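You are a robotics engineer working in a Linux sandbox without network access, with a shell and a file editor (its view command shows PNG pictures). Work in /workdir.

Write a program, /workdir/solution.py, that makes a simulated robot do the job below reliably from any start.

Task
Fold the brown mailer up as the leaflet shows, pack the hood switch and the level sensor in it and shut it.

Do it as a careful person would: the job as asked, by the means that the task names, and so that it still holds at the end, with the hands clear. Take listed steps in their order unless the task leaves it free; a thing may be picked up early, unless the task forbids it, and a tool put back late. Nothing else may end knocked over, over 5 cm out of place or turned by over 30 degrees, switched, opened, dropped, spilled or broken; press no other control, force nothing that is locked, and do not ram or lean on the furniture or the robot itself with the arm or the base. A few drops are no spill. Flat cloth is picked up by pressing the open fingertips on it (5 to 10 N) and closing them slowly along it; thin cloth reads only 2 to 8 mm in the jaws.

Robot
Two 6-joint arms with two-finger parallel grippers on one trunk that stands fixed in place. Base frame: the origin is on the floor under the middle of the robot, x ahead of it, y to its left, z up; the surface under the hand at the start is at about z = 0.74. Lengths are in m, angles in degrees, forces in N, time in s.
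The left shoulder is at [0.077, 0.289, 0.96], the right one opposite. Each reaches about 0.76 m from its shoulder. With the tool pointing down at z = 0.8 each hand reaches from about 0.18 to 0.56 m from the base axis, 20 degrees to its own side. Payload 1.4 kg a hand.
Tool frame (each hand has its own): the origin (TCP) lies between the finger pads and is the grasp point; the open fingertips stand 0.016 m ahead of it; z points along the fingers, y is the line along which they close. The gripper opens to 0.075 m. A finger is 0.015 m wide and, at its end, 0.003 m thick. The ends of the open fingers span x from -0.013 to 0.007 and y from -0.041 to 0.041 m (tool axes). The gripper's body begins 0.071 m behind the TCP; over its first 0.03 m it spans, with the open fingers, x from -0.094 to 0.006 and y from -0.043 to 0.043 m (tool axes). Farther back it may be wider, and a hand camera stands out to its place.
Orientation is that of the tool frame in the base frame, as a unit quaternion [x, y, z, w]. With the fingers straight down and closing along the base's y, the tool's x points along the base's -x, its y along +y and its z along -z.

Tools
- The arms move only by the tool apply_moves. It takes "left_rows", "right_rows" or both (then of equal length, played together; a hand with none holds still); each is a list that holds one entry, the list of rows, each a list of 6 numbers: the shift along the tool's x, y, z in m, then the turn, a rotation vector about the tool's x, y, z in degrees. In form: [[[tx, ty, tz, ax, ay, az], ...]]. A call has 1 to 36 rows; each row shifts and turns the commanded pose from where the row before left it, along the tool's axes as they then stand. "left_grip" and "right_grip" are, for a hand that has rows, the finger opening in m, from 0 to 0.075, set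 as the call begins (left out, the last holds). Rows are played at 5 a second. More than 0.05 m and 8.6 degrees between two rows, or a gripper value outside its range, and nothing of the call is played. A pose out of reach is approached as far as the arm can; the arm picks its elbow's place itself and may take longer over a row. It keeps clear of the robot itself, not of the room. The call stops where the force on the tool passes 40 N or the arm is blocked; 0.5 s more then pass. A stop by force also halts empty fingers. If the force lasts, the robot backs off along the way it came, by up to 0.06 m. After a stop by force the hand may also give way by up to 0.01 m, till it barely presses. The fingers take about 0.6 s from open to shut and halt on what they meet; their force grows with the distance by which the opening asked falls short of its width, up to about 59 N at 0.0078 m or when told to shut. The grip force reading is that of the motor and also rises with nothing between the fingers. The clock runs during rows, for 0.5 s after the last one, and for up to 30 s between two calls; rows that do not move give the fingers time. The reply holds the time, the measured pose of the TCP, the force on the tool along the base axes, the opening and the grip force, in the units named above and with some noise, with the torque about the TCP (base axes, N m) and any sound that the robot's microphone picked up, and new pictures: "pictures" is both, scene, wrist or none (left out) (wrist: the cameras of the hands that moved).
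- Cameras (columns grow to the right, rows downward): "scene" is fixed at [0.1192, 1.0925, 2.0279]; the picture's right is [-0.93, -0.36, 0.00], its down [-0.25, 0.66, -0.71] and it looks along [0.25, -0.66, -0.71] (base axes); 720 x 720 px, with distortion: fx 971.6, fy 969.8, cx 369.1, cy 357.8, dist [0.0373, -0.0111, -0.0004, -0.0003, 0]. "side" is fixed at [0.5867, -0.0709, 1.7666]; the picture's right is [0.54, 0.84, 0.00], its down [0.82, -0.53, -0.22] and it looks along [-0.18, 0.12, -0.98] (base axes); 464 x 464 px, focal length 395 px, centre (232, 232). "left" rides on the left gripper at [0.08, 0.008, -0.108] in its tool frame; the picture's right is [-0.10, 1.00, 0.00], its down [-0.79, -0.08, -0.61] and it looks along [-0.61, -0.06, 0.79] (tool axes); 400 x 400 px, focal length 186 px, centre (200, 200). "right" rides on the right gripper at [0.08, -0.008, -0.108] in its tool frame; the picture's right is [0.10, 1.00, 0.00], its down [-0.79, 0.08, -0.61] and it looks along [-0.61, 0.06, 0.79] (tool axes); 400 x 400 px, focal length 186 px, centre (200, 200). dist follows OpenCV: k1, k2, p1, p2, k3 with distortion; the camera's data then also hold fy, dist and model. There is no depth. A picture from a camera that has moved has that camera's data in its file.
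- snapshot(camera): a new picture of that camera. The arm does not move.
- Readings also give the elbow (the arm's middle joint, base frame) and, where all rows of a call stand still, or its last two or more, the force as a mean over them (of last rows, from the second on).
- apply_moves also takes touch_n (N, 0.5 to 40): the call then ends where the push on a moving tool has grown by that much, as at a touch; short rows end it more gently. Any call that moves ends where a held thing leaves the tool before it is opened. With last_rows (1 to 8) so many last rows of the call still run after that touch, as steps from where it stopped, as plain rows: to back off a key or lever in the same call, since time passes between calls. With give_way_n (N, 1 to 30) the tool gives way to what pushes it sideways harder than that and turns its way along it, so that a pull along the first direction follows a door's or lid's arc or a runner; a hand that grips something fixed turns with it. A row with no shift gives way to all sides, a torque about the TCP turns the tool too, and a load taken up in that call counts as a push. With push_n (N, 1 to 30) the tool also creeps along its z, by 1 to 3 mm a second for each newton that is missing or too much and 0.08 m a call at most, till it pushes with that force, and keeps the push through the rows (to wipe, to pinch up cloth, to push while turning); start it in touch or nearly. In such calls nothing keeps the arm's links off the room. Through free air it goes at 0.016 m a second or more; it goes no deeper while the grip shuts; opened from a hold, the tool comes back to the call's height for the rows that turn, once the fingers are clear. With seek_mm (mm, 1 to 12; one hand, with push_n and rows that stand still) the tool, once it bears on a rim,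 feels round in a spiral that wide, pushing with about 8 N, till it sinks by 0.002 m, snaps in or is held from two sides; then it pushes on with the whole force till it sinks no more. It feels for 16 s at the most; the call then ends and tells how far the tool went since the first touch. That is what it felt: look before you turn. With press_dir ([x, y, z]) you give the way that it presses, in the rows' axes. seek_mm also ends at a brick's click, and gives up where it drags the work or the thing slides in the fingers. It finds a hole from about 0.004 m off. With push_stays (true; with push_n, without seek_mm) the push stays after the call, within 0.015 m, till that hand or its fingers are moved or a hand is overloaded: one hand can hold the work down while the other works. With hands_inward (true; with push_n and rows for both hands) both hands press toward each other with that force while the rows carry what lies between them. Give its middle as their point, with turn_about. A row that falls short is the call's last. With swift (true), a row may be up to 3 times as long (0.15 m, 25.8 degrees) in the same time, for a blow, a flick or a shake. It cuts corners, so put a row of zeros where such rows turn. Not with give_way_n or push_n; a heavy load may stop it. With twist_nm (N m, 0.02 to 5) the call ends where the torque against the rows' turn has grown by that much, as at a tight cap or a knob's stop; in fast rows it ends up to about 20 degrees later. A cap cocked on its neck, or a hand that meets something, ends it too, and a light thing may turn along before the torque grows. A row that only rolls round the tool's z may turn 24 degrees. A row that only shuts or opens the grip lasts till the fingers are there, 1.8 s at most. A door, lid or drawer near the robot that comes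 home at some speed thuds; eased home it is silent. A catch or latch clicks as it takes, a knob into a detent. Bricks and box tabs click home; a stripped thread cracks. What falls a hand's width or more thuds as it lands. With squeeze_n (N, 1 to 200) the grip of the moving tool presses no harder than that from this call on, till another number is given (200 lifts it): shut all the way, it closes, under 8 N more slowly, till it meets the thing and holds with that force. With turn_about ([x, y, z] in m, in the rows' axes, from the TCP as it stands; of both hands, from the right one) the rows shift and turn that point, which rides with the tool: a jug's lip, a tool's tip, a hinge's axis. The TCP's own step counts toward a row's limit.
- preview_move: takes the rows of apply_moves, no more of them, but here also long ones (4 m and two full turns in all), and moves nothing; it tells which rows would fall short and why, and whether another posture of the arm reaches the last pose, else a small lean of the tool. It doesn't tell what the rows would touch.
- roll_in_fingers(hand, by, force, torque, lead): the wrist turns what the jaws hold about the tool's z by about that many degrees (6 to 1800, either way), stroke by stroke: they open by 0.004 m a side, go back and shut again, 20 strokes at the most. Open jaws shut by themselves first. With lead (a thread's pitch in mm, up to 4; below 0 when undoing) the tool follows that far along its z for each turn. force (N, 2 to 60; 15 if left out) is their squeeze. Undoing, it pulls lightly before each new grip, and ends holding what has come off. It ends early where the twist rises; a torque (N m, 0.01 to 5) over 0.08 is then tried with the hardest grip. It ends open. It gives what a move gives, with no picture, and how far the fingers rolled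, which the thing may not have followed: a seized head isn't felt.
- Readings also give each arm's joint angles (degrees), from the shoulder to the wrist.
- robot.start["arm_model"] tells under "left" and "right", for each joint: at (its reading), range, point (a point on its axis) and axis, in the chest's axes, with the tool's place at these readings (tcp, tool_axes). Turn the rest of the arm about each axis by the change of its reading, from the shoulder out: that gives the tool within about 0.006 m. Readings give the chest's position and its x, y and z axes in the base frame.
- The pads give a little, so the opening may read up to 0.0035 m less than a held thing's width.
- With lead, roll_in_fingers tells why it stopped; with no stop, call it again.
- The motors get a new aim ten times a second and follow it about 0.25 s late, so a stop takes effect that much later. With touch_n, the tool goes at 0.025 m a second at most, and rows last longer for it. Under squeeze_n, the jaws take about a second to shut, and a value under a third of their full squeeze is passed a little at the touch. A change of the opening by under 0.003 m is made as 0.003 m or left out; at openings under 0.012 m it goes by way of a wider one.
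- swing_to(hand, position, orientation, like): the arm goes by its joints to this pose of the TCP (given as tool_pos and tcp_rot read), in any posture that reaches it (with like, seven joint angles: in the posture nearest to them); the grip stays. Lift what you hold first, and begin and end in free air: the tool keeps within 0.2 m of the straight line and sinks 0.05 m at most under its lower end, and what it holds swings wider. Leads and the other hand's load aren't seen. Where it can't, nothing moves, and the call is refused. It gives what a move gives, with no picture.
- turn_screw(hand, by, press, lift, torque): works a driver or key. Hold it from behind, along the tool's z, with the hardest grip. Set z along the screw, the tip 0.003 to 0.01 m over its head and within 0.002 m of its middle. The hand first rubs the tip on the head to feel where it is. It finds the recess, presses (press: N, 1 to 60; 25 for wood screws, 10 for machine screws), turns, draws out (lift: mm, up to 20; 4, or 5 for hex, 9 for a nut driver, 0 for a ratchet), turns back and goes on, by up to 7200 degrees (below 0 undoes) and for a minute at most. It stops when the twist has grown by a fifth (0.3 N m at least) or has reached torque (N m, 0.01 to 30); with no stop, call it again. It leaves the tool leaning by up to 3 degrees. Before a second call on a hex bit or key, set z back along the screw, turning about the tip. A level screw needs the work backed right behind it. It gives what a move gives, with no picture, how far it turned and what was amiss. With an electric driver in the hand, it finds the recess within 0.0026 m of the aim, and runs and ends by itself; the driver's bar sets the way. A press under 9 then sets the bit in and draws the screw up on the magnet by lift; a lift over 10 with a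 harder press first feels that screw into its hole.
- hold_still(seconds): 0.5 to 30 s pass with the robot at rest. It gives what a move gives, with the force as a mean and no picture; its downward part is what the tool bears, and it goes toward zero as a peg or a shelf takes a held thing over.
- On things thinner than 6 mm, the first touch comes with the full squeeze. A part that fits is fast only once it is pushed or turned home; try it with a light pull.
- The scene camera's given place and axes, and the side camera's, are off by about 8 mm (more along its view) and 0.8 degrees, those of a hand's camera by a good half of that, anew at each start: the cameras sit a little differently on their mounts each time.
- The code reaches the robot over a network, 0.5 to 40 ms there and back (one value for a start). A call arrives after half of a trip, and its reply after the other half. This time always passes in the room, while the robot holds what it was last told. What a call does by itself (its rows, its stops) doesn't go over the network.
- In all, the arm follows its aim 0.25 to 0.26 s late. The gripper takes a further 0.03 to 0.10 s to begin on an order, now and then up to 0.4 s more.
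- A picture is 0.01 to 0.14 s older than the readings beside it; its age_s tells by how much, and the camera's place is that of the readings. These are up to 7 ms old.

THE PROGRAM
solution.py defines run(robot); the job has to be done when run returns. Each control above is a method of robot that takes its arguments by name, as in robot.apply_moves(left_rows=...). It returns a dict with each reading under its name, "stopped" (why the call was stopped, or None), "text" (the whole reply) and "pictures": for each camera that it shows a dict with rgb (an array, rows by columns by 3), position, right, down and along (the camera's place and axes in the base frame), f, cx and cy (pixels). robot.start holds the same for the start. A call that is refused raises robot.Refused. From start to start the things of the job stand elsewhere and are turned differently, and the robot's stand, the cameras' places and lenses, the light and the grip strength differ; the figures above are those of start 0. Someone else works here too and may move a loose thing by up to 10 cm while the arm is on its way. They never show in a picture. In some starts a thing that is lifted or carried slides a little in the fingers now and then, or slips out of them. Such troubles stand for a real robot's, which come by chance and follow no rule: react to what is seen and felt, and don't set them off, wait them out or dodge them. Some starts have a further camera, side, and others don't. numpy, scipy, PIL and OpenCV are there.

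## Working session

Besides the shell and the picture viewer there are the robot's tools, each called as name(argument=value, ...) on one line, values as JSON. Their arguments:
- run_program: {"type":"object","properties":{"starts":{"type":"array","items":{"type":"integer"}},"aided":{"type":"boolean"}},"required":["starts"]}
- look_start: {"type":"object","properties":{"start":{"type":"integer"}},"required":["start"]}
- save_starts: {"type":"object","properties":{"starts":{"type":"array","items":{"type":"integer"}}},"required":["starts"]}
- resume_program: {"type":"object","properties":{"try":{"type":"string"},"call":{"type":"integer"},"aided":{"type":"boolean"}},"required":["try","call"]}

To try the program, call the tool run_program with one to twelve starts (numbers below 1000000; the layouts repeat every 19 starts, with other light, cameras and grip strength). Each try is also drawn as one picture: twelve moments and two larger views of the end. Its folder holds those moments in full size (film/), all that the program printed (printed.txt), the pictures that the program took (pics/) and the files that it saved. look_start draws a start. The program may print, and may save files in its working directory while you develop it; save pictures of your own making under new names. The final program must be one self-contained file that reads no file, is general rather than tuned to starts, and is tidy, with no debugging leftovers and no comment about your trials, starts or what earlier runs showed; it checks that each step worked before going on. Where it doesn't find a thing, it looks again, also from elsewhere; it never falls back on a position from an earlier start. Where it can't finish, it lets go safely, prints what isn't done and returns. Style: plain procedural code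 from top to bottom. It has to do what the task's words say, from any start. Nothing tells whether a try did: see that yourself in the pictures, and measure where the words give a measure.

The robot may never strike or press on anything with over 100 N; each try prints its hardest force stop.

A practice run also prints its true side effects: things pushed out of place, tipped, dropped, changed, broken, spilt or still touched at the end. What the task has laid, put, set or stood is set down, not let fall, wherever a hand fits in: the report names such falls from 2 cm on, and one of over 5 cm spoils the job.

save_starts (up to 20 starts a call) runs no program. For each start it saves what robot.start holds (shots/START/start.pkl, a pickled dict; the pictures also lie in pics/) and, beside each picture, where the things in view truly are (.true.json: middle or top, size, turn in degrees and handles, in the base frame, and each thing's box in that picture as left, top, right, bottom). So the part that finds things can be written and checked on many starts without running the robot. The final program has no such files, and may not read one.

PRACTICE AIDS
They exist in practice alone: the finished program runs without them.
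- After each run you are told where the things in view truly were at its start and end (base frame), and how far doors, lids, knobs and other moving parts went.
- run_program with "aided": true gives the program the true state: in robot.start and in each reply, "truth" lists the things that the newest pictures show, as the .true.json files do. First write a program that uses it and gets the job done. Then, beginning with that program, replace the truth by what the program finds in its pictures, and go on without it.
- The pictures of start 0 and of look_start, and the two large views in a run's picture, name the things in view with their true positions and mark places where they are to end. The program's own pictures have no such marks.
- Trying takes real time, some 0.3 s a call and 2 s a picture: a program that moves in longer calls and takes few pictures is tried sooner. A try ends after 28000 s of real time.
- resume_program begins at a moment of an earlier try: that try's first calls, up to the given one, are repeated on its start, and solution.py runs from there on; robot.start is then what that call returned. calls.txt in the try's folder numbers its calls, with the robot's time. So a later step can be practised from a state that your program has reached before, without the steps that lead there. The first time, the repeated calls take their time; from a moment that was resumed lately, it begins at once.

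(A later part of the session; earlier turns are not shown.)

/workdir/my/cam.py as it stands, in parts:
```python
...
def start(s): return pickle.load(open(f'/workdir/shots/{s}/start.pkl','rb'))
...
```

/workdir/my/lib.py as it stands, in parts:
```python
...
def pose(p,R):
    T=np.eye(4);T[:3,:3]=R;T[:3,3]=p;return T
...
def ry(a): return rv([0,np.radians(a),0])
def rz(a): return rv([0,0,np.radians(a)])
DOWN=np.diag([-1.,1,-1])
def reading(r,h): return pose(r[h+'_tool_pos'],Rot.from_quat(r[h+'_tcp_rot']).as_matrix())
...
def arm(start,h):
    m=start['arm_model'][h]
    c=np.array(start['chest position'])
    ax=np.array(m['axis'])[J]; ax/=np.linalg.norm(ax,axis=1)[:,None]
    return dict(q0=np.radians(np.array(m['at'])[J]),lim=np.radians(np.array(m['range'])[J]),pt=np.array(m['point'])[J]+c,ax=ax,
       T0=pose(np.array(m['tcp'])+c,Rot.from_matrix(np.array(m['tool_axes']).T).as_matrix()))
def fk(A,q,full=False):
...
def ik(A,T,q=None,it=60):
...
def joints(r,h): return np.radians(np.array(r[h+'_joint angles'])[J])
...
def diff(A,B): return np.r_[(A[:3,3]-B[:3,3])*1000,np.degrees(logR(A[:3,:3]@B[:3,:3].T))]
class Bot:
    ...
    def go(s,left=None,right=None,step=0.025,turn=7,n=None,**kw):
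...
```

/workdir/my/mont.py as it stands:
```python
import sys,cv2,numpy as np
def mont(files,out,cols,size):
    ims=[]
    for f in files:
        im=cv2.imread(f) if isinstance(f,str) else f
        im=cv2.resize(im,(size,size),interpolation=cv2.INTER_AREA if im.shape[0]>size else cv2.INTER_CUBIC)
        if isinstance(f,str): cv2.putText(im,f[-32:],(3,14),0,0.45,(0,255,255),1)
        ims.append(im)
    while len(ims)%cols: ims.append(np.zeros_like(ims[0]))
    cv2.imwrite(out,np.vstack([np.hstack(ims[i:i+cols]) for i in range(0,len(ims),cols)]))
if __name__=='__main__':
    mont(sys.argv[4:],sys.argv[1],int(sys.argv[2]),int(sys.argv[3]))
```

View /workdir/runs/003_start13/film.png

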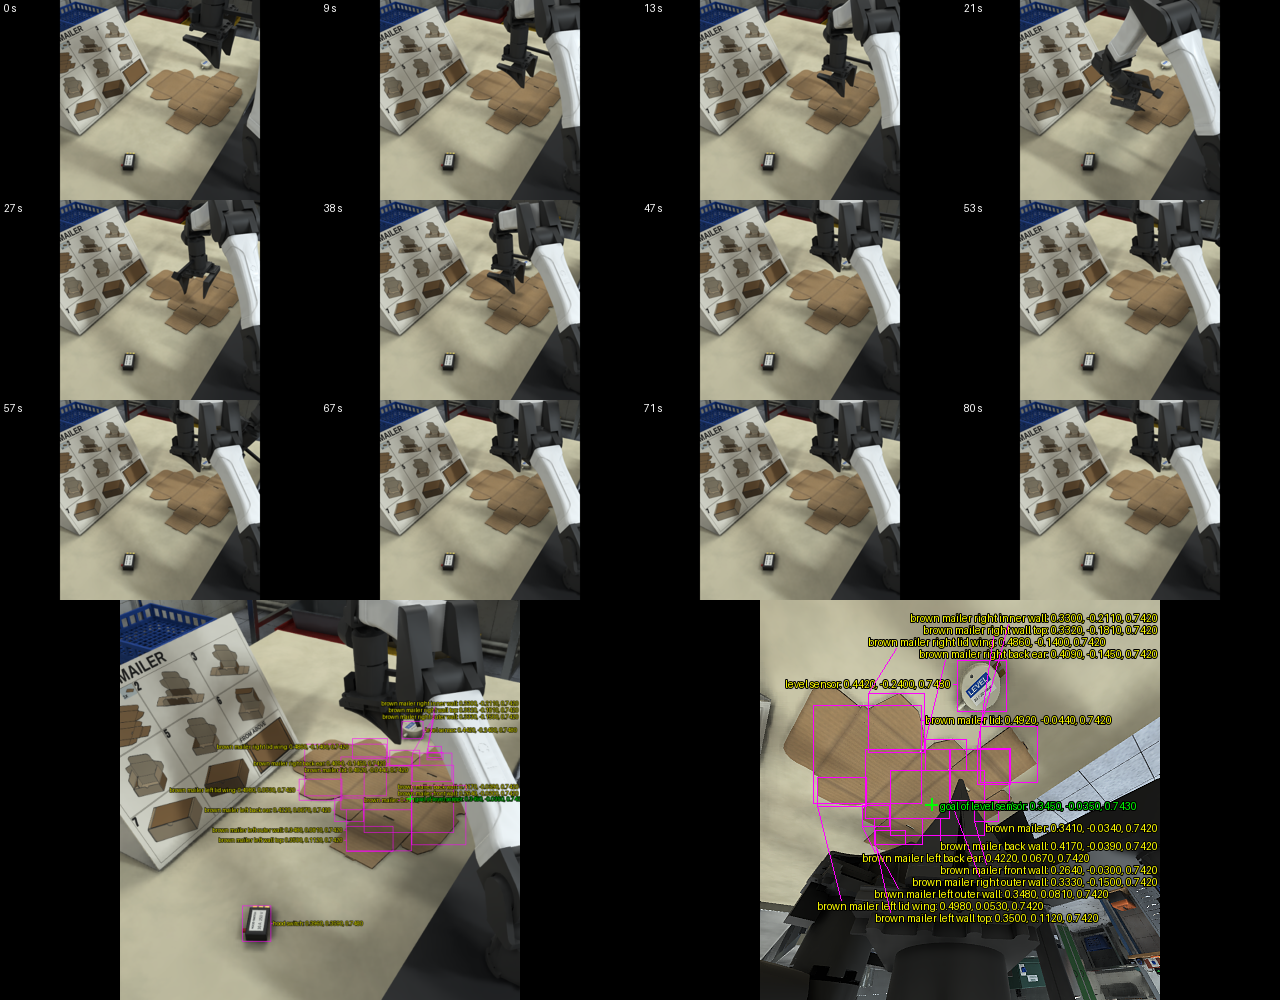

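```bash
cd /workdir; cat > my/an1.py <<'E'
import sys; sys.path.insert(0,'my')
from lib import *; from cam import *
d=start(13); A=arm(d,'left')
L=pickle.load(open('runs/003_start13/log.pkl','rb'))
qp=joints(d,'left')
for i,(c,r) in enumerate(L[:28]):
    h='left'; q,_=ik(A,reading(r,h),joints(r,h)); qc,_=ik(A,c[h],q)
    F,Jm,_=fk(A,q,True); tau=Jm.T@np.r_[r[h+'_contact_force'],r[h+'_moment']]
    print(i,'move',np.round(np.degrees(q-qp),1),'err',np.round(np.degrees(qc-q),2),'tau',np.round(tau,2)); qp=q
E
python3 my/an1.py; python3 my/mont.py my/a.png 4 450 $(ls runs/003_start13/pics/*_left.png | head -17 | tail -16)
```

```text
0 move [-73.9 -10.6  25.2 -12.3   0.4 -71.3] err [-0.09  0.95 -1.83 -0.78 -0.35 -1.93] tau [ 0.18  0.69  2.2   1.36 -0.38  0.32]
1 move [ 78.4  44.7 -50.9   2.3  -0.3  75.5] err [ 0.33  2.19 -2.83  2.9  -0.01  1.36] tau [ 0.41  1.89  3.64  2.81  0.15 -0.47]
2 move [ 0.  -0.  -0.   1.  -0.   0.4] err [ 0.31  2.21 -2.79  1.88 -0.01  1.  ] tau [ 0.35  2.09  3.91  2.97  0.18 -0.5 ]
3 move [  0.1   3.7   7.7 -10.1  -0.    0.2] err [ 0.26  1.49  0.27 -1.77  0.    0.83] tau [ 0.08 -1.19 -0.77 -0.   -0.03 -0.05]
4 move [-0.  0. -0. -1.  0. -0.] err [ 0.26  1.49  0.28 -0.8  -0.01  0.84] tau [-0.07 -1.61 -1.15 -0.14 -0.07 -0.03]
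5 move [ 0.   3.4  3.4 -6.  -0.1  0. ] err [ 0.24  1.47  0.2  -1.43  0.08  0.81] tau [-0.1  -1.22 -0.76  0.01 -0.   -0.07]
6 move [ 0.   0.  -0.1 -0.5  0.1  0. ] err [ 0.23  1.43  0.28 -0.9  -0.01  0.8 ] tau [ 0.18 -1.31 -1.15 -0.36 -0.12  0.  ]
7 move [-0.  -0.2 -0.9  3.6 -0.1 -0. ] err [ 0.25 -1.69 -2.14  2.13  0.1   0.83] tau [-0.11  1.89  0.97 -0.18  0.26 -0.08]
8 move [ 0.  -0.  -0.   0.6  0.1  0. ] err [ 0.25 -1.68 -2.1   1.51  0.02  0.82] tau [ 0.08  1.89  1.01 -0.16  0.18 -0.11]
9 move [  3.   -7.   18.2 -26.   16.5   1. ] err [ 0.43 -1.83  0.24 -2.76  2.25  0.26] tau [-0.37 -0.69 -3.34 -2.52  0.03  0.25]
10 move [-0.  -0.1 -0.  -1.7  1.1 -0.1] err [ 0.46 -1.71  0.26 -1.09  1.16  0.35] tau [-0.27 -0.94 -3.05 -2.16  0.01  0.21]
11 move [ 10.9  -9.8  20.3 -15.4  13.5   6.7] err [ 7.17 -3.59  7.35 -5.88  9.54  6.02] tau [ 0.45 -0.41 -2.43 -1.54 -0.31  0.13]
12 move [ 0.   0.  -0.  -0.3  0.4  0.4] err [ 7.13 -3.61  7.38 -5.63  9.13  5.65] tau [ 0.28 -0.05 -2.2  -1.48 -0.31  0.15]
13 move [-38.8   5.6  -5.    8.6 -63.8 -26. ] err [  2.57  -8.45  14.34 -11.12   0.67   0.77] tau [ 1.41  0.61  2.61  1.64 -0.57  0.05]
14 move [-0.   0.  -0.1  1.3 -1.3 -0.9] err [  2.6   -8.5   14.44 -12.43   1.95   1.65] tau [ 1.44  0.6   2.41  1.5  -0.44 -0.01]
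15 move [ -1.5  -8.6  12.2  -1.7  -4.8 -88.7] err [  2.59 -11.48  15.62 -14.36   1.91   0.27] tau [-0.64 -0.26 -2.14 -1.37  0.4  -0.11]
16 move [ 0.1 -0.  -0.   0.  -0.  -1.5] err [  2.5  -11.45  15.64 -14.37   1.95   1.8 ] tau [-0.45 -0.15 -2.21 -1.47  0.31 -0.15]
17 move [ 25.4  21.5 -46.3  33.5  31.5  17.4] err [ 4.75 -8.3  15.3  -8.35  6.98  6.22] tau [-0.03  1.48  3.49  2.73 -0.05  0.26]
18 move [ 0.1 -0.1  0.3  1.9  1.   0.6] err [  4.69  -8.2   15.04 -10.2    5.94   5.6 ] tau [ 0.08  1.63  3.8   2.95 -0.16  0.29]
19 move [  1.7  -1.8   6.8 -20.8   0.5  47.2] err [  5.35 -10.51  15.58 -12.45   7.83   5.34] tau [-0.39 -0.83 -3.4  -2.77  0.1  -0.09]
20 move [ 0.  -0.   0.3 -0.8  0.2  1.4] err [  5.33 -10.48  15.28 -11.65   7.59   3.97] tau [-0.78 -0.94 -3.52 -2.83  0.25 -0.14]
21 move [-11.4  -0.1   1.2  17.1   2.3  75.3] err [  3.99 -12.25  17.61 -10.55   2.9    6.37] tau [-0.53 -0.87 -2.93 -2.43  0.26  0.32]
22 move [ 0.1  0.1  0.2  0.2 -0.   1.3] err [  3.92 -12.34  17.38 -10.7    2.91   5.08] tau [-0.43 -0.68 -3.01 -2.6   0.24  0.32]
23 move [  6.2  13.2 -29.7  14.3  -0.9 -36.5] err [  4.38 -12.11  22.24 -13.64   3.81   3.23] tau [ 0.32  2.57  4.4   3.68  0.27 -0.46]
24 move [ 0.   0.2 -0.3  0.3  0.  -0.2] err [  4.37 -12.3   22.56 -13.94   3.8    3.46] tau [ 0.4   2.44  4.38  3.76  0.17 -0.44]
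25 move [-0.  -0.1  0.2 -0.2 -0.2 -0.1] err [  4.42 -12.19  22.34 -13.76   4.04   3.51] tau [ 0.57  2.24  3.88  3.28  0.14 -0.36]
26 move [ 0.1 -0.1  0.1 -0.1  0.1 -0.1] err [  4.37 -12.12  22.26 -13.66   3.96   3.57] tau [ 0.08  1.45  2.84  2.55  0.16 -0.26]
27 move [-0.   0.1 -0.2  0.2 -0.1 -0. ] err [  4.4  -12.24  22.44 -13.81   4.04   3.61] tau [-0.21  1.39  3.08  2.87  0.28 -0.31]
```

View /workdir/my/a.png

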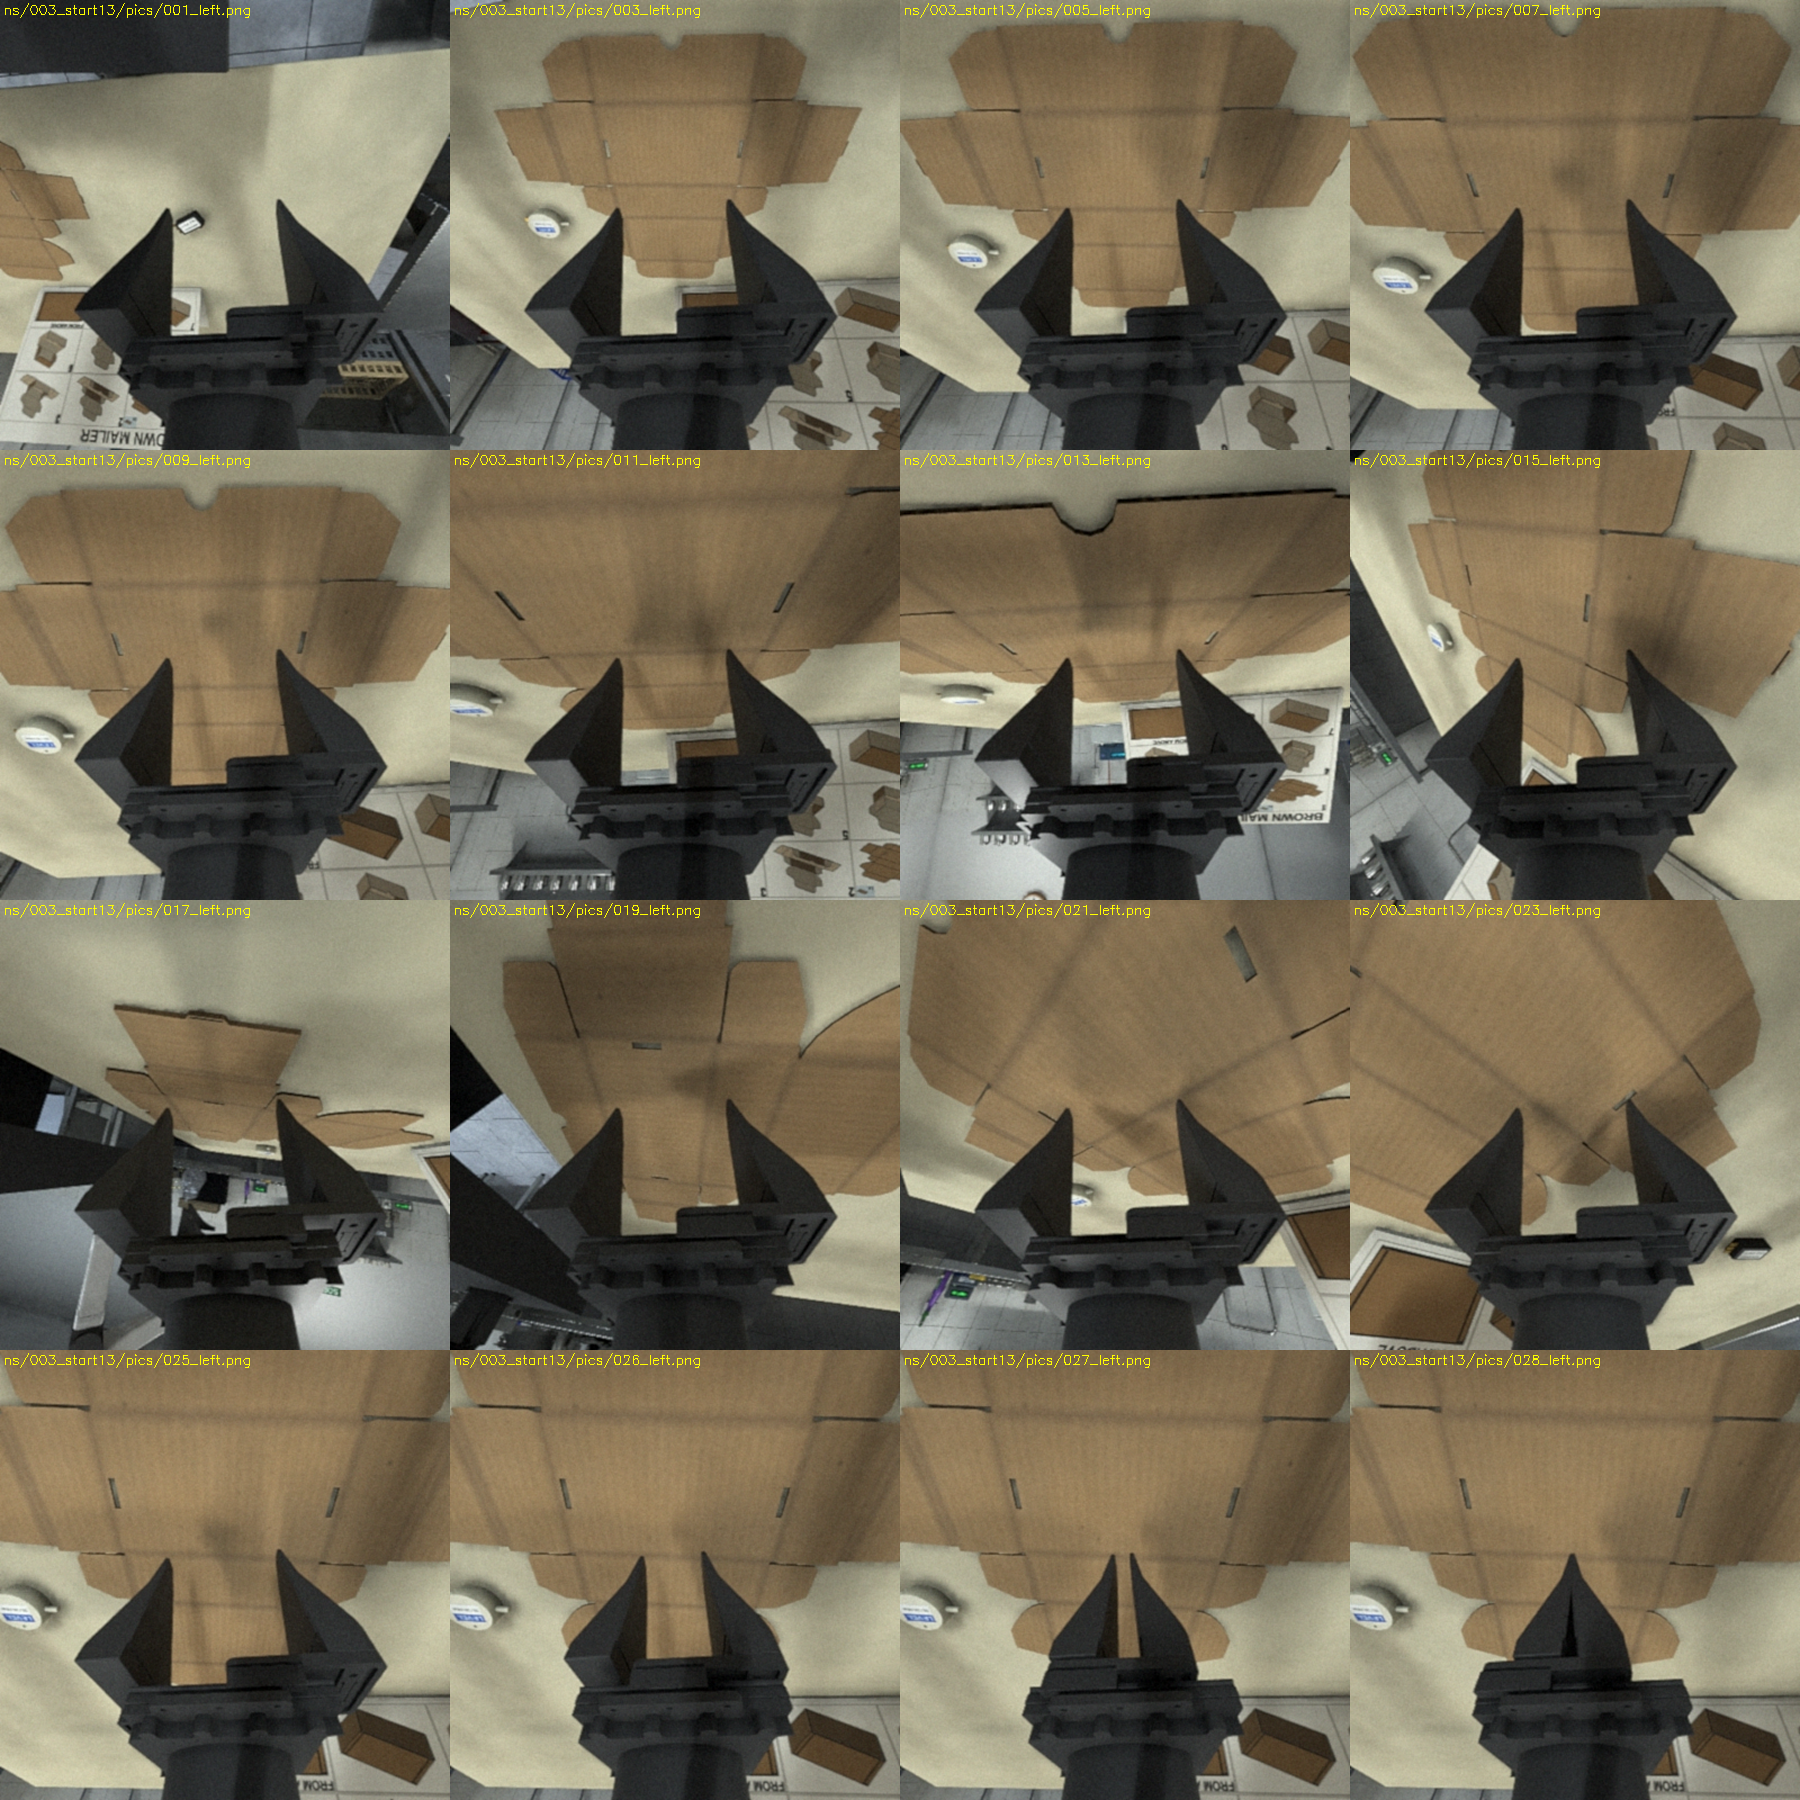

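```bash
cd /workdir; cat > solution.py <<'E'
import sys; sys.path.insert(0,'/workdir/my')
from lib import *
def run(robot):
    b=Bot(robot); rng=np.random.default_rng(int(robot.start['left_tool_pos'][0]*1e4))
    H=('left','right'); A={h:arm(robot.start,h) for h in H}; S={'left':1,'right':-1}
    for h in H:
        T=pose([0.32,S[h]*0.3,0.92],DOWN)
        r=robot.swing_to(hand=h,position=list(T[:3,3]),orientation=[0,1,0,0]); b.cmd[h]=T
        print(r['text'])
    out=[];t=time.time()
    for p,lean in(([0.32,.3,.88],0),([0.48,.3,.86],-20),([0.25,.3,.86],0),([0.45,.22,.9],-10)):
        q0={h:ik(A[h],pose([p[0],S[h]*p[1],p[2]],rz(S[h]*-30)@ry(lean)@DOWN))[0] for h in H}
        q={h:q0[h].copy() for h in H}
        for k in range(26):
            for h in H:
                if k%13<5: q[h]=q0[h]+np.radians(rng.uniform(-5,5,6))
                else:
                    if k%13 in(5,9): dq={g:np.radians(rng.choice([-1,1],6)) for g in H}
                    q[h]=q[h]+dq[h]*(1.2 if k%13<9 else 0.6)*np.array([.5,1,1,1,1,1])
            r=b.go(**{h:fk(A[h],q[h]) for h in H})
            out.append(({h:q[h].copy() for h in H},r))
            if 'short' in r['text']: print(r['text'])
            if k%13==2:
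                r=b.go(**b.cmd,n=1); out.append(({h:q[h].copy() for h in H},r))
    print(time.time()-t,r['time_s'])
    pickle.dump((A,out),open('log.pkl','wb'))
E
```

```text
(no output)
```

run_program(starts=[13,0,9])

```text
start 13: the program ran to its end; ended at 103 s after 114 calls; force stops 0; side effects: none; picture: runs/004_start13/film.png
truly, at the start (base frame, m): brown mailer middle [0.34, -0.037, 0.741], turned -93.0 degrees; hood switch middle [0.396, 0.359, 0.748], turned -58.0 degrees; brown mailer inside top [0.344, -0.037, 0.743], turned -93.0 degrees; level sensor middle [0.442, -0.24, 0.748], turned -94.0 degrees; brown mailer right wall top middle [0.332, -0.184, 0.741], turned to -0.0 degrees (shut 90.0, open 0.0); brown mailer right outer wall middle [0.334, -0.153, 0.741], turned to -0.0 degrees (shut 90.0, open 0.0); brown mailer right inner wall middle [0.331, -0.214, 0.741], turned to -0.0 degrees (shut 90.0, open 0.0); brown mailer right back ear middle [0.409, -0.147, 0.741], turned to 0.0 degrees (shut 90.0, open 0.0); brown mailer right front ear middle [0.259, -0.139, 0.741], turned to -0.0 degrees (shut 90.0, open 0.0); brown mailer right lid wing middle [0.486, -0.142, 0.741], turned to 0.0 degrees (shut 90.0, open 0.0); brown mailer back wall middle [0.417, -0.041, 0.741], turned to -0.0 degrees (shut 90.0, open 0.0); brown mailer left front ear middle [0.271, 0.073, 0.741], turned to -0.0 degrees (shut 90.0, open 0.0); brown mailer front wall middle [0.264, -0.033, 0.741], turned to 0.0 degrees (shut 90.0, open 0.0); brown mailer left outer wall middle [0.346, 0.079, 0.741], turned to -0.0 degrees (shut 90.0, open 0.0); brown mailer left wall top middle [0.348, 0.11, 0.741], turned to -0.0 degrees (shut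 90.0, open 0.0); brown mailer left inner wall middle [0.349, 0.139, 0.741], turned to -0.0 degrees (shut 90.0, open 0.0)
truly, at the end (base frame, m): brown mailer middle [0.34, -0.037, 0.741], turned -93.0 degrees; hood switch middle [0.396, 0.359, 0.748], turned -58.0 degrees; brown mailer inside top [0.344, -0.037, 0.743], turned -93.0 degrees; level sensor middle [0.442, -0.24, 0.748], turned -94.0 degrees; brown mailer right back ear middle [0.409, -0.147, 0.741], turned to 0.0 degrees (shut 90.0, open 0.0); brown mailer right inner wall middle [0.331, -0.214, 0.741], turned to -0.0 degrees (shut 90.0, open 0.0); brown mailer right lid wing middle [0.486, -0.142, 0.741], turned to 0.0 degrees (shut 90.0, open 0.0); brown mailer right wall top middle [0.332, -0.184, 0.741], turned to -0.0 degrees (shut 90.0, open 0.0); brown mailer right outer wall middle [0.334, -0.153, 0.741], turned to -0.0 degrees (shut 90.0, open 0.0); brown mailer right front ear middle [0.259, -0.139, 0.741], turned to -0.0 degrees (shut 90.0, open 0.0); brown mailer back wall middle [0.417, -0.041, 0.741], turned to -0.0 degrees (shut 90.0, open 0.0); brown mailer lid middle [0.491, -0.045, 0.741], turned to -0.0 degrees (shut 90.0, open 0.0); brown mailer left inner wall middle [0.349, 0.139, 0.741], turned to -0.0 degrees (shut 90.0, open 0.0); mailer leaflet middle [0.7, 0.161, 0.873], turned -87.0 degrees; brown mailer tuck flap middle [0.562, -0.049, 0.741], turned to -0.0 degrees (shut 90.0, open 0.0); brown mailer left wall top middle [0.348, 0.11, 0.741], turned to -0.0 degrees (shut 90.0, open 0.0)
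truly, parts that move: brown mailer right wall top turns from 90 (shut) to 0 (open) degrees: -0 at the start, -0 to -0 on the way, -0 at the end; brown mailer right outer wall turns from 90 (shut) to 0 (open) degrees: -0 at the start, -0 to -0 on the way, -0 at the end; brown mailer right inner wall turns from 90 (shut) to 0 (open) degrees: -0 at the start, -0 to -0 on the way, -0 at the end; brown mailer right back ear turns from 90 (shut) to 0 (open) degrees: 0 at the start, 0 to 0 on the way, 0 at the end; brown mailer right front ear turns from 90 (shut) to 0 (open) degrees: -0 at the start, -0 to -0 on the way, -0 at the end; brown mailer right lid wing turns from 90 (shut) to 0 (open) degrees: 0 at the start, 0 to 0 on the way, 0 at the end; brown mailer back wall turns from 90 (shut) to 0 (open) degrees: -0 at the start, -0 to -0 on the way, -0 at the end; brown mailer left front ear turns from 90 (shut) to 0 (open) degrees: -0 at the start, -0 to -0 on the way, -0 at the end
e: 0.0
right_joint angles: [5.6, -1.1, 0.0, 138.9, 52.1, 85.7, -25.6]
right_elbow: [0.0751, -0.299, 1.2239]
right hand out of reach, approached as far as the arm can: row 1 (row 1: the arm would meet the robot's body; short by 0.005 m and 1.0 degrees)
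left joints allow a turn about the tool's z of: [90.0, -160.0]
right joints allow a turn about the tool's z of: [10.0, 0.0]
chest position: [-0.0, -0.0001, 0.96]
chest axes: [[1.0, 0.0, 0.0], [0.0, 1.0, 0.0], [0.0, 0.0, 1.0]]
time_s: 64.3
left_tool_pos: [0.2586, 0.3, 0.8897]
left_tcp_rot: [0.266, 0.963, -0.005, 0.032]
left_contact_force: [-0.5, -0.9, -3.8]
left_moment: [-0.04, 0.02, 0.07]
left_gripper_width: 0.0749
left_gripper_force: 0.0
left_joint angles: [4.5, -7.1, 0.0, 131.7, 52.0, 88.7, -26.4]
left_elbow: [0.047, 0.301, 1.2219]
right_tool_pos: [0.2035, -0.2926, 0.852]
right_tcp_rot: [-0.265, 0.96, 0.051, -0.078]
right_contact_force: [-0.1, 2.0, 2.9]
right_moment: [-0.12, -0.15, -0.09]
right_gripper_width: 0.0749
right_gripper_force: 0.2
right_joint angles: [5.6, -1.1, 0.0, 138.9, 52.1, 85.7, -25.6]
right_elbow: [0.0751, -0.299, 1.2239]
right hand out of reach, approached as far as the arm can: row 1 (row 1: the arm would meet the robot's body; short by 0.004 m and 1.0 degrees)
left joints allow a turn about the tool's z of: [90.0, -160.0]
right joints allow a turn about the tool's z of: [10.0, 0.0]
chest position: [-0.0, -0.0001, 0.96]
chest axes: [[1.0, 0.0, 0.0], [0.0, 1.0, 0.0], [0.0, 0.0, 1.0]]
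time_s: 65.0
left_tool_pos: [0.2631, 0.3002, 0.894]
left_tcp_rot: [0.273, 0.961, -0.002, 0.043]
left_contact_force: [-0.5, -1.1, -3.0]
left_moment: [-0.08, 0.05, 0.1]
left_gripper_width: 0.0749
left_gripper_force: 0.0
left_joint angles: [4.6, -7.9, 0.0, 131.2, 51.9, 88.8, -27.0]
left_elbow: [0.0441, 0.3009, 1.222]
right_tool_pos: [0.2035, -0.2926, 0.852]
right_tcp_rot: [-0.265, 0.96, 0.051, -0.078]
right_contact_force: [-0.5, 1.6, 3.3]
right_moment: [-0.11, -0.1, -0.06]
right_gripper_width: 0.0749
right_gripper_force: 0.1
right_joint angles: [5.6, -1.1, 0.0, 138.9, 52.1, 85.7, -25.6]
right_elbow: [0.0751, -0.299, 1.2239]
right hand out of reach, approached as far as the arm can: row 1 (row 1: the arm would meet the robot's body; short by 0.004 m and 1.0 degrees)
left joints allow a turn about the tool's z of: [90.0, -160.0]
right joints allow a turn about the tool's z of: [10.0, 0.0]
chest position: [-0.0, -0.0001, 0.96]
chest axes: [[1.0, 0.0, 0.0], [0.0, 1.0, 0.0], [0.0, 0.0, 1.0]]
134.95667839050293 102.5

start 0: the program ran to its end; ended at 109 s after 114 calls; force stops 0; side effects: none; picture: runs/004_start0/film.png
truly, at the start (base frame, m): brown mailer middle [0.441, -0.029, 0.741], turned -88.0 degrees; hood switch middle [0.491, 0.303, 0.748], turned -63.0 degrees; brown mailer inside top [0.445, -0.029, 0.743], turned -88.0 degrees; level sensor middle [0.547, -0.329, 0.748], turned -83.0 degrees; brown mailer left front ear middle [0.363, 0.074, 0.741], turned to -0.0 degrees (shut 90.0, open 0.0); brown mailer right front ear middle [0.37, -0.138, 0.741], turned to -0.0 degrees (shut 90.0, open 0.0); brown mailer left outer wall middle [0.438, 0.087, 0.741], turned to -0.0 degrees (shut 90.0, open 0.0); brown mailer front wall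 middle [0.365, -0.032, 0.741], turned to 0.0 degrees (shut 90.0, open 0.0); brown mailer left wall top middle [0.437, 0.118, 0.741], turned to -0.0 degrees (shut 90.0, open 0.0); brown mailer left inner wall middle [0.436, 0.148, 0.741], turned to -0.0 degrees (shut 90.0, open 0.0); brown mailer right outer wall middle [0.445, -0.145, 0.741], turned to -0.0 degrees (shut 90.0, open 0.0); brown mailer right wall top middle [0.446, -0.176, 0.741], turned to -0.0 degrees (shut 90.0, open 0.0); brown mailer right inner wall middle [0.447, -0.206, 0.741], turned to -0.0 degrees (shut 90.0, open 0.0); brown mailer left back ear middle [0.513, 0.079, 0.741], turned to 0.0 degrees (shut 90.0, open 0.0); brown mailer right back ear middle [0.52, -0.133, 0.741], turned to 0.0 degrees (shut 90.0, open 0.0); brown mailer back wall middle [0.518, -0.027, 0.741], turned to -0.0 degrees (shut 90.0, open 0.0)
truly, at the end (base frame, m): brown mailer middle [0.441, -0.029, 0.741], turned -88.0 degrees; hood switch middle [0.491, 0.303, 0.748], turned -63.0 degrees; brown mailer inside top [0.445, -0.029, 0.743], turned -88.0 degrees; level sensor middle [0.547, -0.329, 0.748], turned -83.0 degrees; brown mailer right inner wall middle [0.447, -0.206, 0.741], turned to -0.0 degrees (shut 90.0, open 0.0); brown mailer right wall top middle [0.446, -0.176, 0.741], turned to -0.0 degrees (shut 90.0, open 0.0); brown mailer right outer wall middle [0.445, -0.145, 0.741], turned to -0.0 degrees (shut 90.0, open 0.0); brown mailer left inner wall middle [0.436, 0.148, 0.741], turned to -0.0 degrees (shut 90.0, open 0.0); brown mailer right front ear middle [0.37, -0.138, 0.741], turned to -0.0 degrees (shut 90.0, open 0.0); brown mailer left wall top middle [0.437, 0.118, 0.741], turned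 to -0.0 degrees (shut 90.0, open 0.0); brown mailer right back ear middle [0.52, -0.133, 0.741], turned to 0.0 degrees (shut 90.0, open 0.0); brown mailer left outer wall middle [0.438, 0.087, 0.741], turned to -0.0 degrees (shut 90.0, open 0.0); brown mailer left back ear middle [0.513, 0.079, 0.741], turned to 0.0 degrees (shut 90.0, open 0.0); brown mailer left front ear middle [0.363, 0.074, 0.741], turned to -0.0 degrees (shut 90.0, open 0.0); brown mailer right lid wing middle [0.596, -0.121, 0.741], turned to 0.0 degrees (shut 90.0, open 0.0); brown mailer left lid wing middle [0.59, 0.073, 0.741], turned to 0.0 degrees (shut 90.0, open 0.0)
truly, parts that move: brown mailer left front ear turns from 90 (shut) to 0 (open) degrees: -0 at the start, -0 to -0 on the way, -0 at the end; brown mailer right front ear turns from 90 (shut) to 0 (open) degrees: -0 at the start, -0 to -0 on the way, -0 at the end; brown mailer left outer wall turns from 90 (shut) to 0 (open) degrees: -0 at the start, -0 to -0 on the way, -0 at the end; brown mailer front wall turns from 90 (shut) to 0 (open) degrees: 0 at the start, 0 to 0 on the way, 0 at the end; brown mailer left wall top turns from 90 (shut) to 0 (open) degrees: -0 at the start, -0 to -0 on the way, -0 at the end; brown mailer left inner wall turns from 90 (shut) to 0 (open) degrees: -0 at the start, -0 to -0 on the way, -0 at the end; brown mailer right outer wall turns from 90 (shut) to 0 (open) degrees: -0 at the start, -0 to -0 on the way, -0 at the end; brown mailer right wall top turns from 90 (shut) to 0 (open) degrees: -0 at the start, -0 to -0 on the way, -0 at the end
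time_s: 1.2
left_tool_pos: [0.3153, 0.2986, 0.9196]
left_tcp_rot: [-0.021, 1.0, 0.007, -0.019]
left_contact_force: [7.1, -0.4, 0.8]
left_moment: [0.05, 0.13, 0.06]
left_gripper_width: 0.075
left_gripper_force: 0.0
left_joint angles: [0.3, 9.7, 0.0, 108.3, 64.2, 90.7, 2.7]
left_elbow: [0.124, 0.3001, 1.22]
right_tool_pos: [0.3076, -0.1293, 0.9507]
right_tcp_rot: [-0.004, 1.0, 0.011, 0.001]
right_contact_force: [0.4, -0.2, -0.7]
right_moment: [0.01, 0.03, 0.0]
right_gripper_width: 0.075
right_gripper_force: 0.1
right_joint angles: [29.9, 14.0, 0.0, 95.5, 69.8, 89.0, 29.3]
right_elbow: [0.133, -0.258, 1.216]
chest position: [-0.0001, 0.0001, 0.9599]
chest axes: [[1.0, 0.0001, 0.0], [-0.0001, 1.0, 0.0], [0.0, 0.0, 1.0]]
time_s: 2.2
left_tool_pos: [0.3184, 0.3009, 0.9189]
left_tcp_rot: [-0.005, 1.0, 0.005, -0.014]
left_contact_force: [5.8, 0.0, 2.0]
left_moment: [0.07, 0.13, 0.07]
left_gripper_width: 0.075
left_gripper_force: 0.0
left_joint angles: [0.1, 9.7, 0.0, 108.3, 63.5, 90.6, 0.7]
left_elbow: [0.125, 0.2999, 1.22]
right_tool_pos: [0.3169, -0.2973, 0.918]
right_tcp_rot: [0.023, 1.0, 0.0, -0.02]
right_contact_force: [8.5, 0.1, 1.7]
right_moment: [0.02, 0.1, -0.11]
right_gripper_width: 0.075
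right_gripper_force: 0.0
right_joint angles: [0.1, 10.1, 0.0, 108.2, 64.0, 89.9, 2.6]
right_elbow: [0.1259, -0.3001, 1.2199]
chest position: [-0.0001, 0.0001, 0.9599]
chest axes: [[1.0, -0.0001, 0.0], [0.0001, 1.0, 0.0], [0.0, 0.0, 1.0]]
141.82626724243164 109.0

start 9: the program ran to its end; ended at 109 s after 114 calls; force stops 0; side effects: none; picture: runs/004_start9/film.png
truly, at the start (base frame, m): brown mailer middle [0.463, -0.087, 0.741], turned -104.0 degrees; hood switch middle [0.57, 0.149, 0.748], turned -113.0 degrees; brown mailer inside top [0.467, -0.088, 0.743], turned -104.0 degrees; level sensor middle [0.437, -0.504, 0.748], turned -78.0 degrees; brown mailer right front ear middle [0.365, -0.172, 0.741], turned to -0.0 degrees (shut 90.0, open 0.0); brown mailer right inner wall middle [0.421, -0.259, 0.741], turned to -0.0 degrees (shut 90.0, open 0.0); brown mailer right wall top middle [0.428, -0.23, 0.741], turned to -0.0 degrees (shut 90.0, open 0.0); brown mailer right outer wall middle [0.436, -0.2, 0.741], turned to -0.0 degrees (shut 90.0, open 0.0); brown mailer front wall middle [0.389, -0.069, 0.741], turned to 0.0 degrees (shut 90.0, open 0.0); brown mailer right back ear middle [0.511, -0.208, 0.741], turned to 0.0 degrees (shut 90.0, open 0.0); brown mailer back wall middle [0.537, -0.105, 0.741], turned to -0.0 degrees (shut 90.0, open 0.0); brown mailer right lid wing middle [0.588, -0.216, 0.741], turned to 0.0 degrees (shut 90.0, open 0.0); brown mailer left front ear middle [0.415, 0.034, 0.741], turned to -0.0 degrees (shut 90.0, open 0.0); brown mailer lid middle [0.61, -0.122, 0.741], turned to -0.0 degrees (shut 90.0, open 0.0); brown mailer left outer wall middle [0.49, 0.026, 0.741], turned to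 -0.0 degrees (shut 90.0, open 0.0); brown mailer left back ear middle [0.56, -0.001, 0.741], turned to 0.0 degrees (shut 90.0, open 0.0)
truly, at the end (base frame, m): brown mailer middle [0.463, -0.087, 0.741], turned -104.0 degrees; hood switch middle [0.57, 0.149, 0.748], turned -113.0 degrees; brown mailer inside top [0.467, -0.088, 0.743], turned -104.0 degrees; level sensor middle [0.437, -0.504, 0.748], turned -78.0 degrees; brown mailer left inner wall middle [0.504, 0.085, 0.741], turned to -0.0 degrees (shut 90.0, open 0.0); brown mailer right back ear middle [0.511, -0.208, 0.741], turned to 0.0 degrees (shut 90.0, open 0.0); brown mailer right outer wall middle [0.436, -0.2, 0.741], turned to -0.0 degrees (shut 90.0, open 0.0); brown mailer right wall top middle [0.428, -0.23, 0.741], turned to -0.0 degrees (shut 90.0, open 0.0); brown mailer right inner wall middle [0.421, -0.259, 0.741], turned to -0.0 degrees (shut 90.0, open 0.0); brown mailer left wall top middle [0.497, 0.056, 0.741], turned to -0.0 degrees (shut 90.0, open 0.0); brown mailer right lid wing middle [0.588, -0.216, 0.741], turned to 0.0 degrees (shut 90.0, open 0.0); brown mailer back wall middle [0.537, -0.105, 0.741], turned to -0.0 degrees (shut 90.0, open 0.0); brown mailer left front ear middle [0.415, 0.034, 0.741], turned to -0.0 degrees (shut 90.0, open 0.0); brown mailer right front ear middle [0.365, -0.172, 0.741], turned to -0.0 degrees (shut 90.0, open 0.0); brown mailer left outer wall middle [0.49, 0.026, 0.741], turned to -0.0 degrees (shut 90.0, open 0.0); brown mailer lid middle [0.61, -0.122, 0.741], turned to -0.0 degrees (shut 90.0, open 0.0)
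truly, parts that move: brown mailer right front ear turns from 90 (shut) to 0 (open) degrees: -0 at the start, -0 to -0 on the way, -0 at the end; brown mailer right inner wall turns from 90 (shut) to 0 (open) degrees: -0 at the start, -0 to -0 on the way, -0 at the end; brown mailer right wall top turns from 90 (shut) to 0 (open) degrees: -0 at the start, -0 to -0 on the way, -0 at the end; brown mailer right outer wall turns from 90 (shut) to 0 (open) degrees: -0 at the start, -0 to -0 on the way, -0 at the end; brown mailer front wall turns from 90 (shut) to 0 (open) degrees: 0 at the start, 0 to 0 on the way, 0 at the end; brown mailer right back ear turns from 90 (shut) to 0 (open) degrees: 0 at the start, 0 to 0 on the way, 0 at the end; brown mailer back wall turns from 90 (shut) to 0 (open) degrees: -0 at the start, -0 to -0 on the way, -0 at the end; brown mailer right lid wing turns from 90 (shut) to 0 (open) degrees: 0 at the start, 0 to 0 on the way, 0 at the end
time_s: 1.0
left_tool_pos: [0.3178, 0.3032, 0.9285]
left_tcp_rot: [0.022, 1.0, 0.0, -0.001]
left_contact_force: [0.8, 0.5, 4.2]
left_moment: [0.01, 0.15, -0.1]
left_gripper_width: 0.0749
left_gripper_force: 0.1
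left_joint angles: [-0.3, 7.8, 0.0, 108.1, 64.3, 90.0, -2.7]
left_elbow: [0.1159, 0.3002, 1.2219]
right_tool_pos: [0.2956, -0.2628, 0.95]
right_tcp_rot: [-0.004, 1.0, 0.006, 0.006]
right_contact_force: [0.3, 0.3, -0.4]
right_moment: [0.01, 0.02, 0.02]
right_gripper_width: 0.0749
right_gripper_force: 0.1
right_joint angles: [7.3, 1.9, 0.0, 109.4, 67.9, 89.4, 6.8]
right_elbow: [0.088, -0.2959, 1.224]
chest position: [0.0, 0.0001, 0.9598]
chest axes: [[1.0, 0.0, 0.0], [0.0, 1.0, 0.0], [0.0, 0.0, 1.0]]
time_s: 1.8
left_tool_pos: [0.3198, 0.3017, 0.9275]
left_tcp_rot: [0.008, 1.0, 0.0, 0.004]
left_contact_force: [0.6, 0.2, 4.6]
left_moment: [0.02, 0.15, -0.12]
left_gripper_width: 0.0749
left_gripper_force: 0.0
left_joint angles: [-0.1, 7.7, 0.0, 108.3, 63.5, 90.0, -1.1]
left_elbow: [0.1159, 0.3002, 1.2219]
right_tool_pos: [0.312, -0.2968, 0.9239]
right_tcp_rot: [0.014, 1.0, 0.004, -0.01]
right_contact_force: [-3.2, 1.2, 1.1]
right_moment: [0.1, 0.13, -0.12]
right_gripper_width: 0.0749
right_gripper_force: 0.0
right_joint angles: [0.2, 7.6, 0.0, 109.5, 64.0, 89.6, 1.7]
right_elbow: [0.1152, -0.2999, 1.2222]
chest position: [0.0, 0.0001, 0.9598]
chest axes: [[1.0, 0.0, 0.0], [0.0, 1.0, 0.0], [0.0, 0.0, 1.0]]
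time_s: 65.7
left_tool_pos: [0.3197, 0.2905, 0.9101]
left_tcp_rot: [0.254, 0.955, 0.013, 0.155]
left_contact_force: [-0.4, -3.1, -4.7]
left_moment: [0.08, 0.17, 0.13]
left_gripper_width: 0.0749
left_gripper_force: 0.0
left_joint angles: [5.2, -8.3, 0.0, 128.2, 42.4, 88.6, -24.4]
left_elbow: [0.0419, 0.302, 1.221]
right_tool_pos: [0.2018, -0.3358, 0.873]
right_tcp_rot: [-0.263, 0.961, -0.057, -0.064]
right_contact_force: [6.5, 1.2, -0.8]
right_moment: [0.11, -0.17, -0.1]
right_gripper_width: 0.0749
right_gripper_force: 0.0
right_joint angles: [2.9, -8.9, 0.0, 140.3, 54.4, 97.9, -27.3]
right_elbow: [0.039, -0.301, 1.221]
right hand out of reach, approached as far as the arm can: row 1 (row 1: the arm would meet the robot's body; short by 0.006 m and 1.0 degrees)
left joints allow a turn about the tool's z of: [90.0, -150.0]
right joints allow a turn about the tool's z of: [20.0, 0.0]
chest position: [0.0, 0.0001, 0.9598]
chest axes: [[1.0, 0.0, 0.0], [0.0, 1.0, 0.0], [0.0, 0.0, 1.0]]
142.6937963962555 109.2
```

```bash
cd /workdir; python3 -c "import matplotlib" ; cat > my/plot.py <<'E'
import numpy as np, cv2
def panel(series,w=420,h=300,title='',xr=None,yr=None,line=False):
    im=np.full((h,w,3),255,np.uint8)
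    X=np.concatenate([np.asarray(s[0],float) for s in series]);Y=np.concatenate([np.asarray(s[1],float) for s in series])
    xr=xr or (np.nanmin(X)-1e-9,np.nanmax(X)+1e-9);yr=yr or (np.nanmin(Y)-1e-9,np.nanmax(Y)+1e-9)
    f=lambda x,y:(int(40+(x-xr[0])/(xr[1]-xr[0])*(w-50)),int(h-20-(y-yr[0])/(yr[1]-yr[0])*(h-40)))
    for x in np.linspace(*xr,5): cv2.line(im,f(x,yr[0]),f(x,yr[1]),(220,220,220));cv2.putText(im,'%.3g'%x,(f(x,0)[0]-12,h-5),0,.35,(0,0,0))
    for y in np.linspace(*yr,7): cv2.line(im,f(xr[0],y),f(xr[1],y),(220,220,220));cv2.putText(im,'%.3g'%y,(2,f(0,y)[1]+3),0,.35,(0,0,0))
    C=[(200,0,0),(0,0,220),(0,150,0),(0,140,255),(200,0,200),(150,150,0),(0,0,0),(120,120,120)]
    for i,s in enumerate(series):
        P=[f(x,y) for x,y in zip(s[0],s[1]) if np.isfinite(x+y)]
        for p in P: cv2.circle(im,p,2,C[i%8],-1)
        if line:
            for a,b in zip(P,P[1:]): cv2.line(im,a,b,C[i%8])
    cv2.putText(im,title,(45,13),0,.45,(0,0,0)); return im
def grid(ims,cols,out):
    ims=list(ims)
    while len(ims)%cols: ims.append(np.zeros_like(ims[0]))
    cv2.imwrite(out,np.vstack([np.hstack(ims[i:i+cols]) for i in range(0,len(ims),cols)]))
E
cat > my/an2.py <<'E'
import sys; sys.path.insert(0,'my')
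from lib import *; from plot import *
ims=[]
D=[]
for run,h in(('004_start0','left'),('004_start0','right'),('004_start9','left'),('004_start13','left')):
    A,out=pickle.load(open(f'runs/{run}/log.pkl','rb'))
    Q=[];C=[]
    for qc,r in out:
        if h+' hand out' in r['text']: break
        Q.append(ik(A[h],reading(r,h),joints(r,h))[0]);C.append(qc[h])
    Q=np.degrees(Q);C=np.degrees(C);D.append((Q,C))
for j in range(6):
    ims.append(panel([(np.clip(np.diff(Q[:,j]),-4,4),(C-Q)[1:,j]) for Q,C in D],600,400,'J%d err vs move'%(j+1),xr=(-4,4)))
for j in range(6):
    ims.append(panel([(np.arange(len(Q)),(C-Q)[:,j]) for Q,C in D[:2]],600,400,'J%d err vs time'%(j+1),line=True))
grid(ims,3,'my/a.png')
E
python3 my/an2.py
```

```text
Traceback (most recent call last):
  File "<string>", line 1, in <module>
    import matplotlib
ModuleNotFoundError: No module named 'matplotlib'
```

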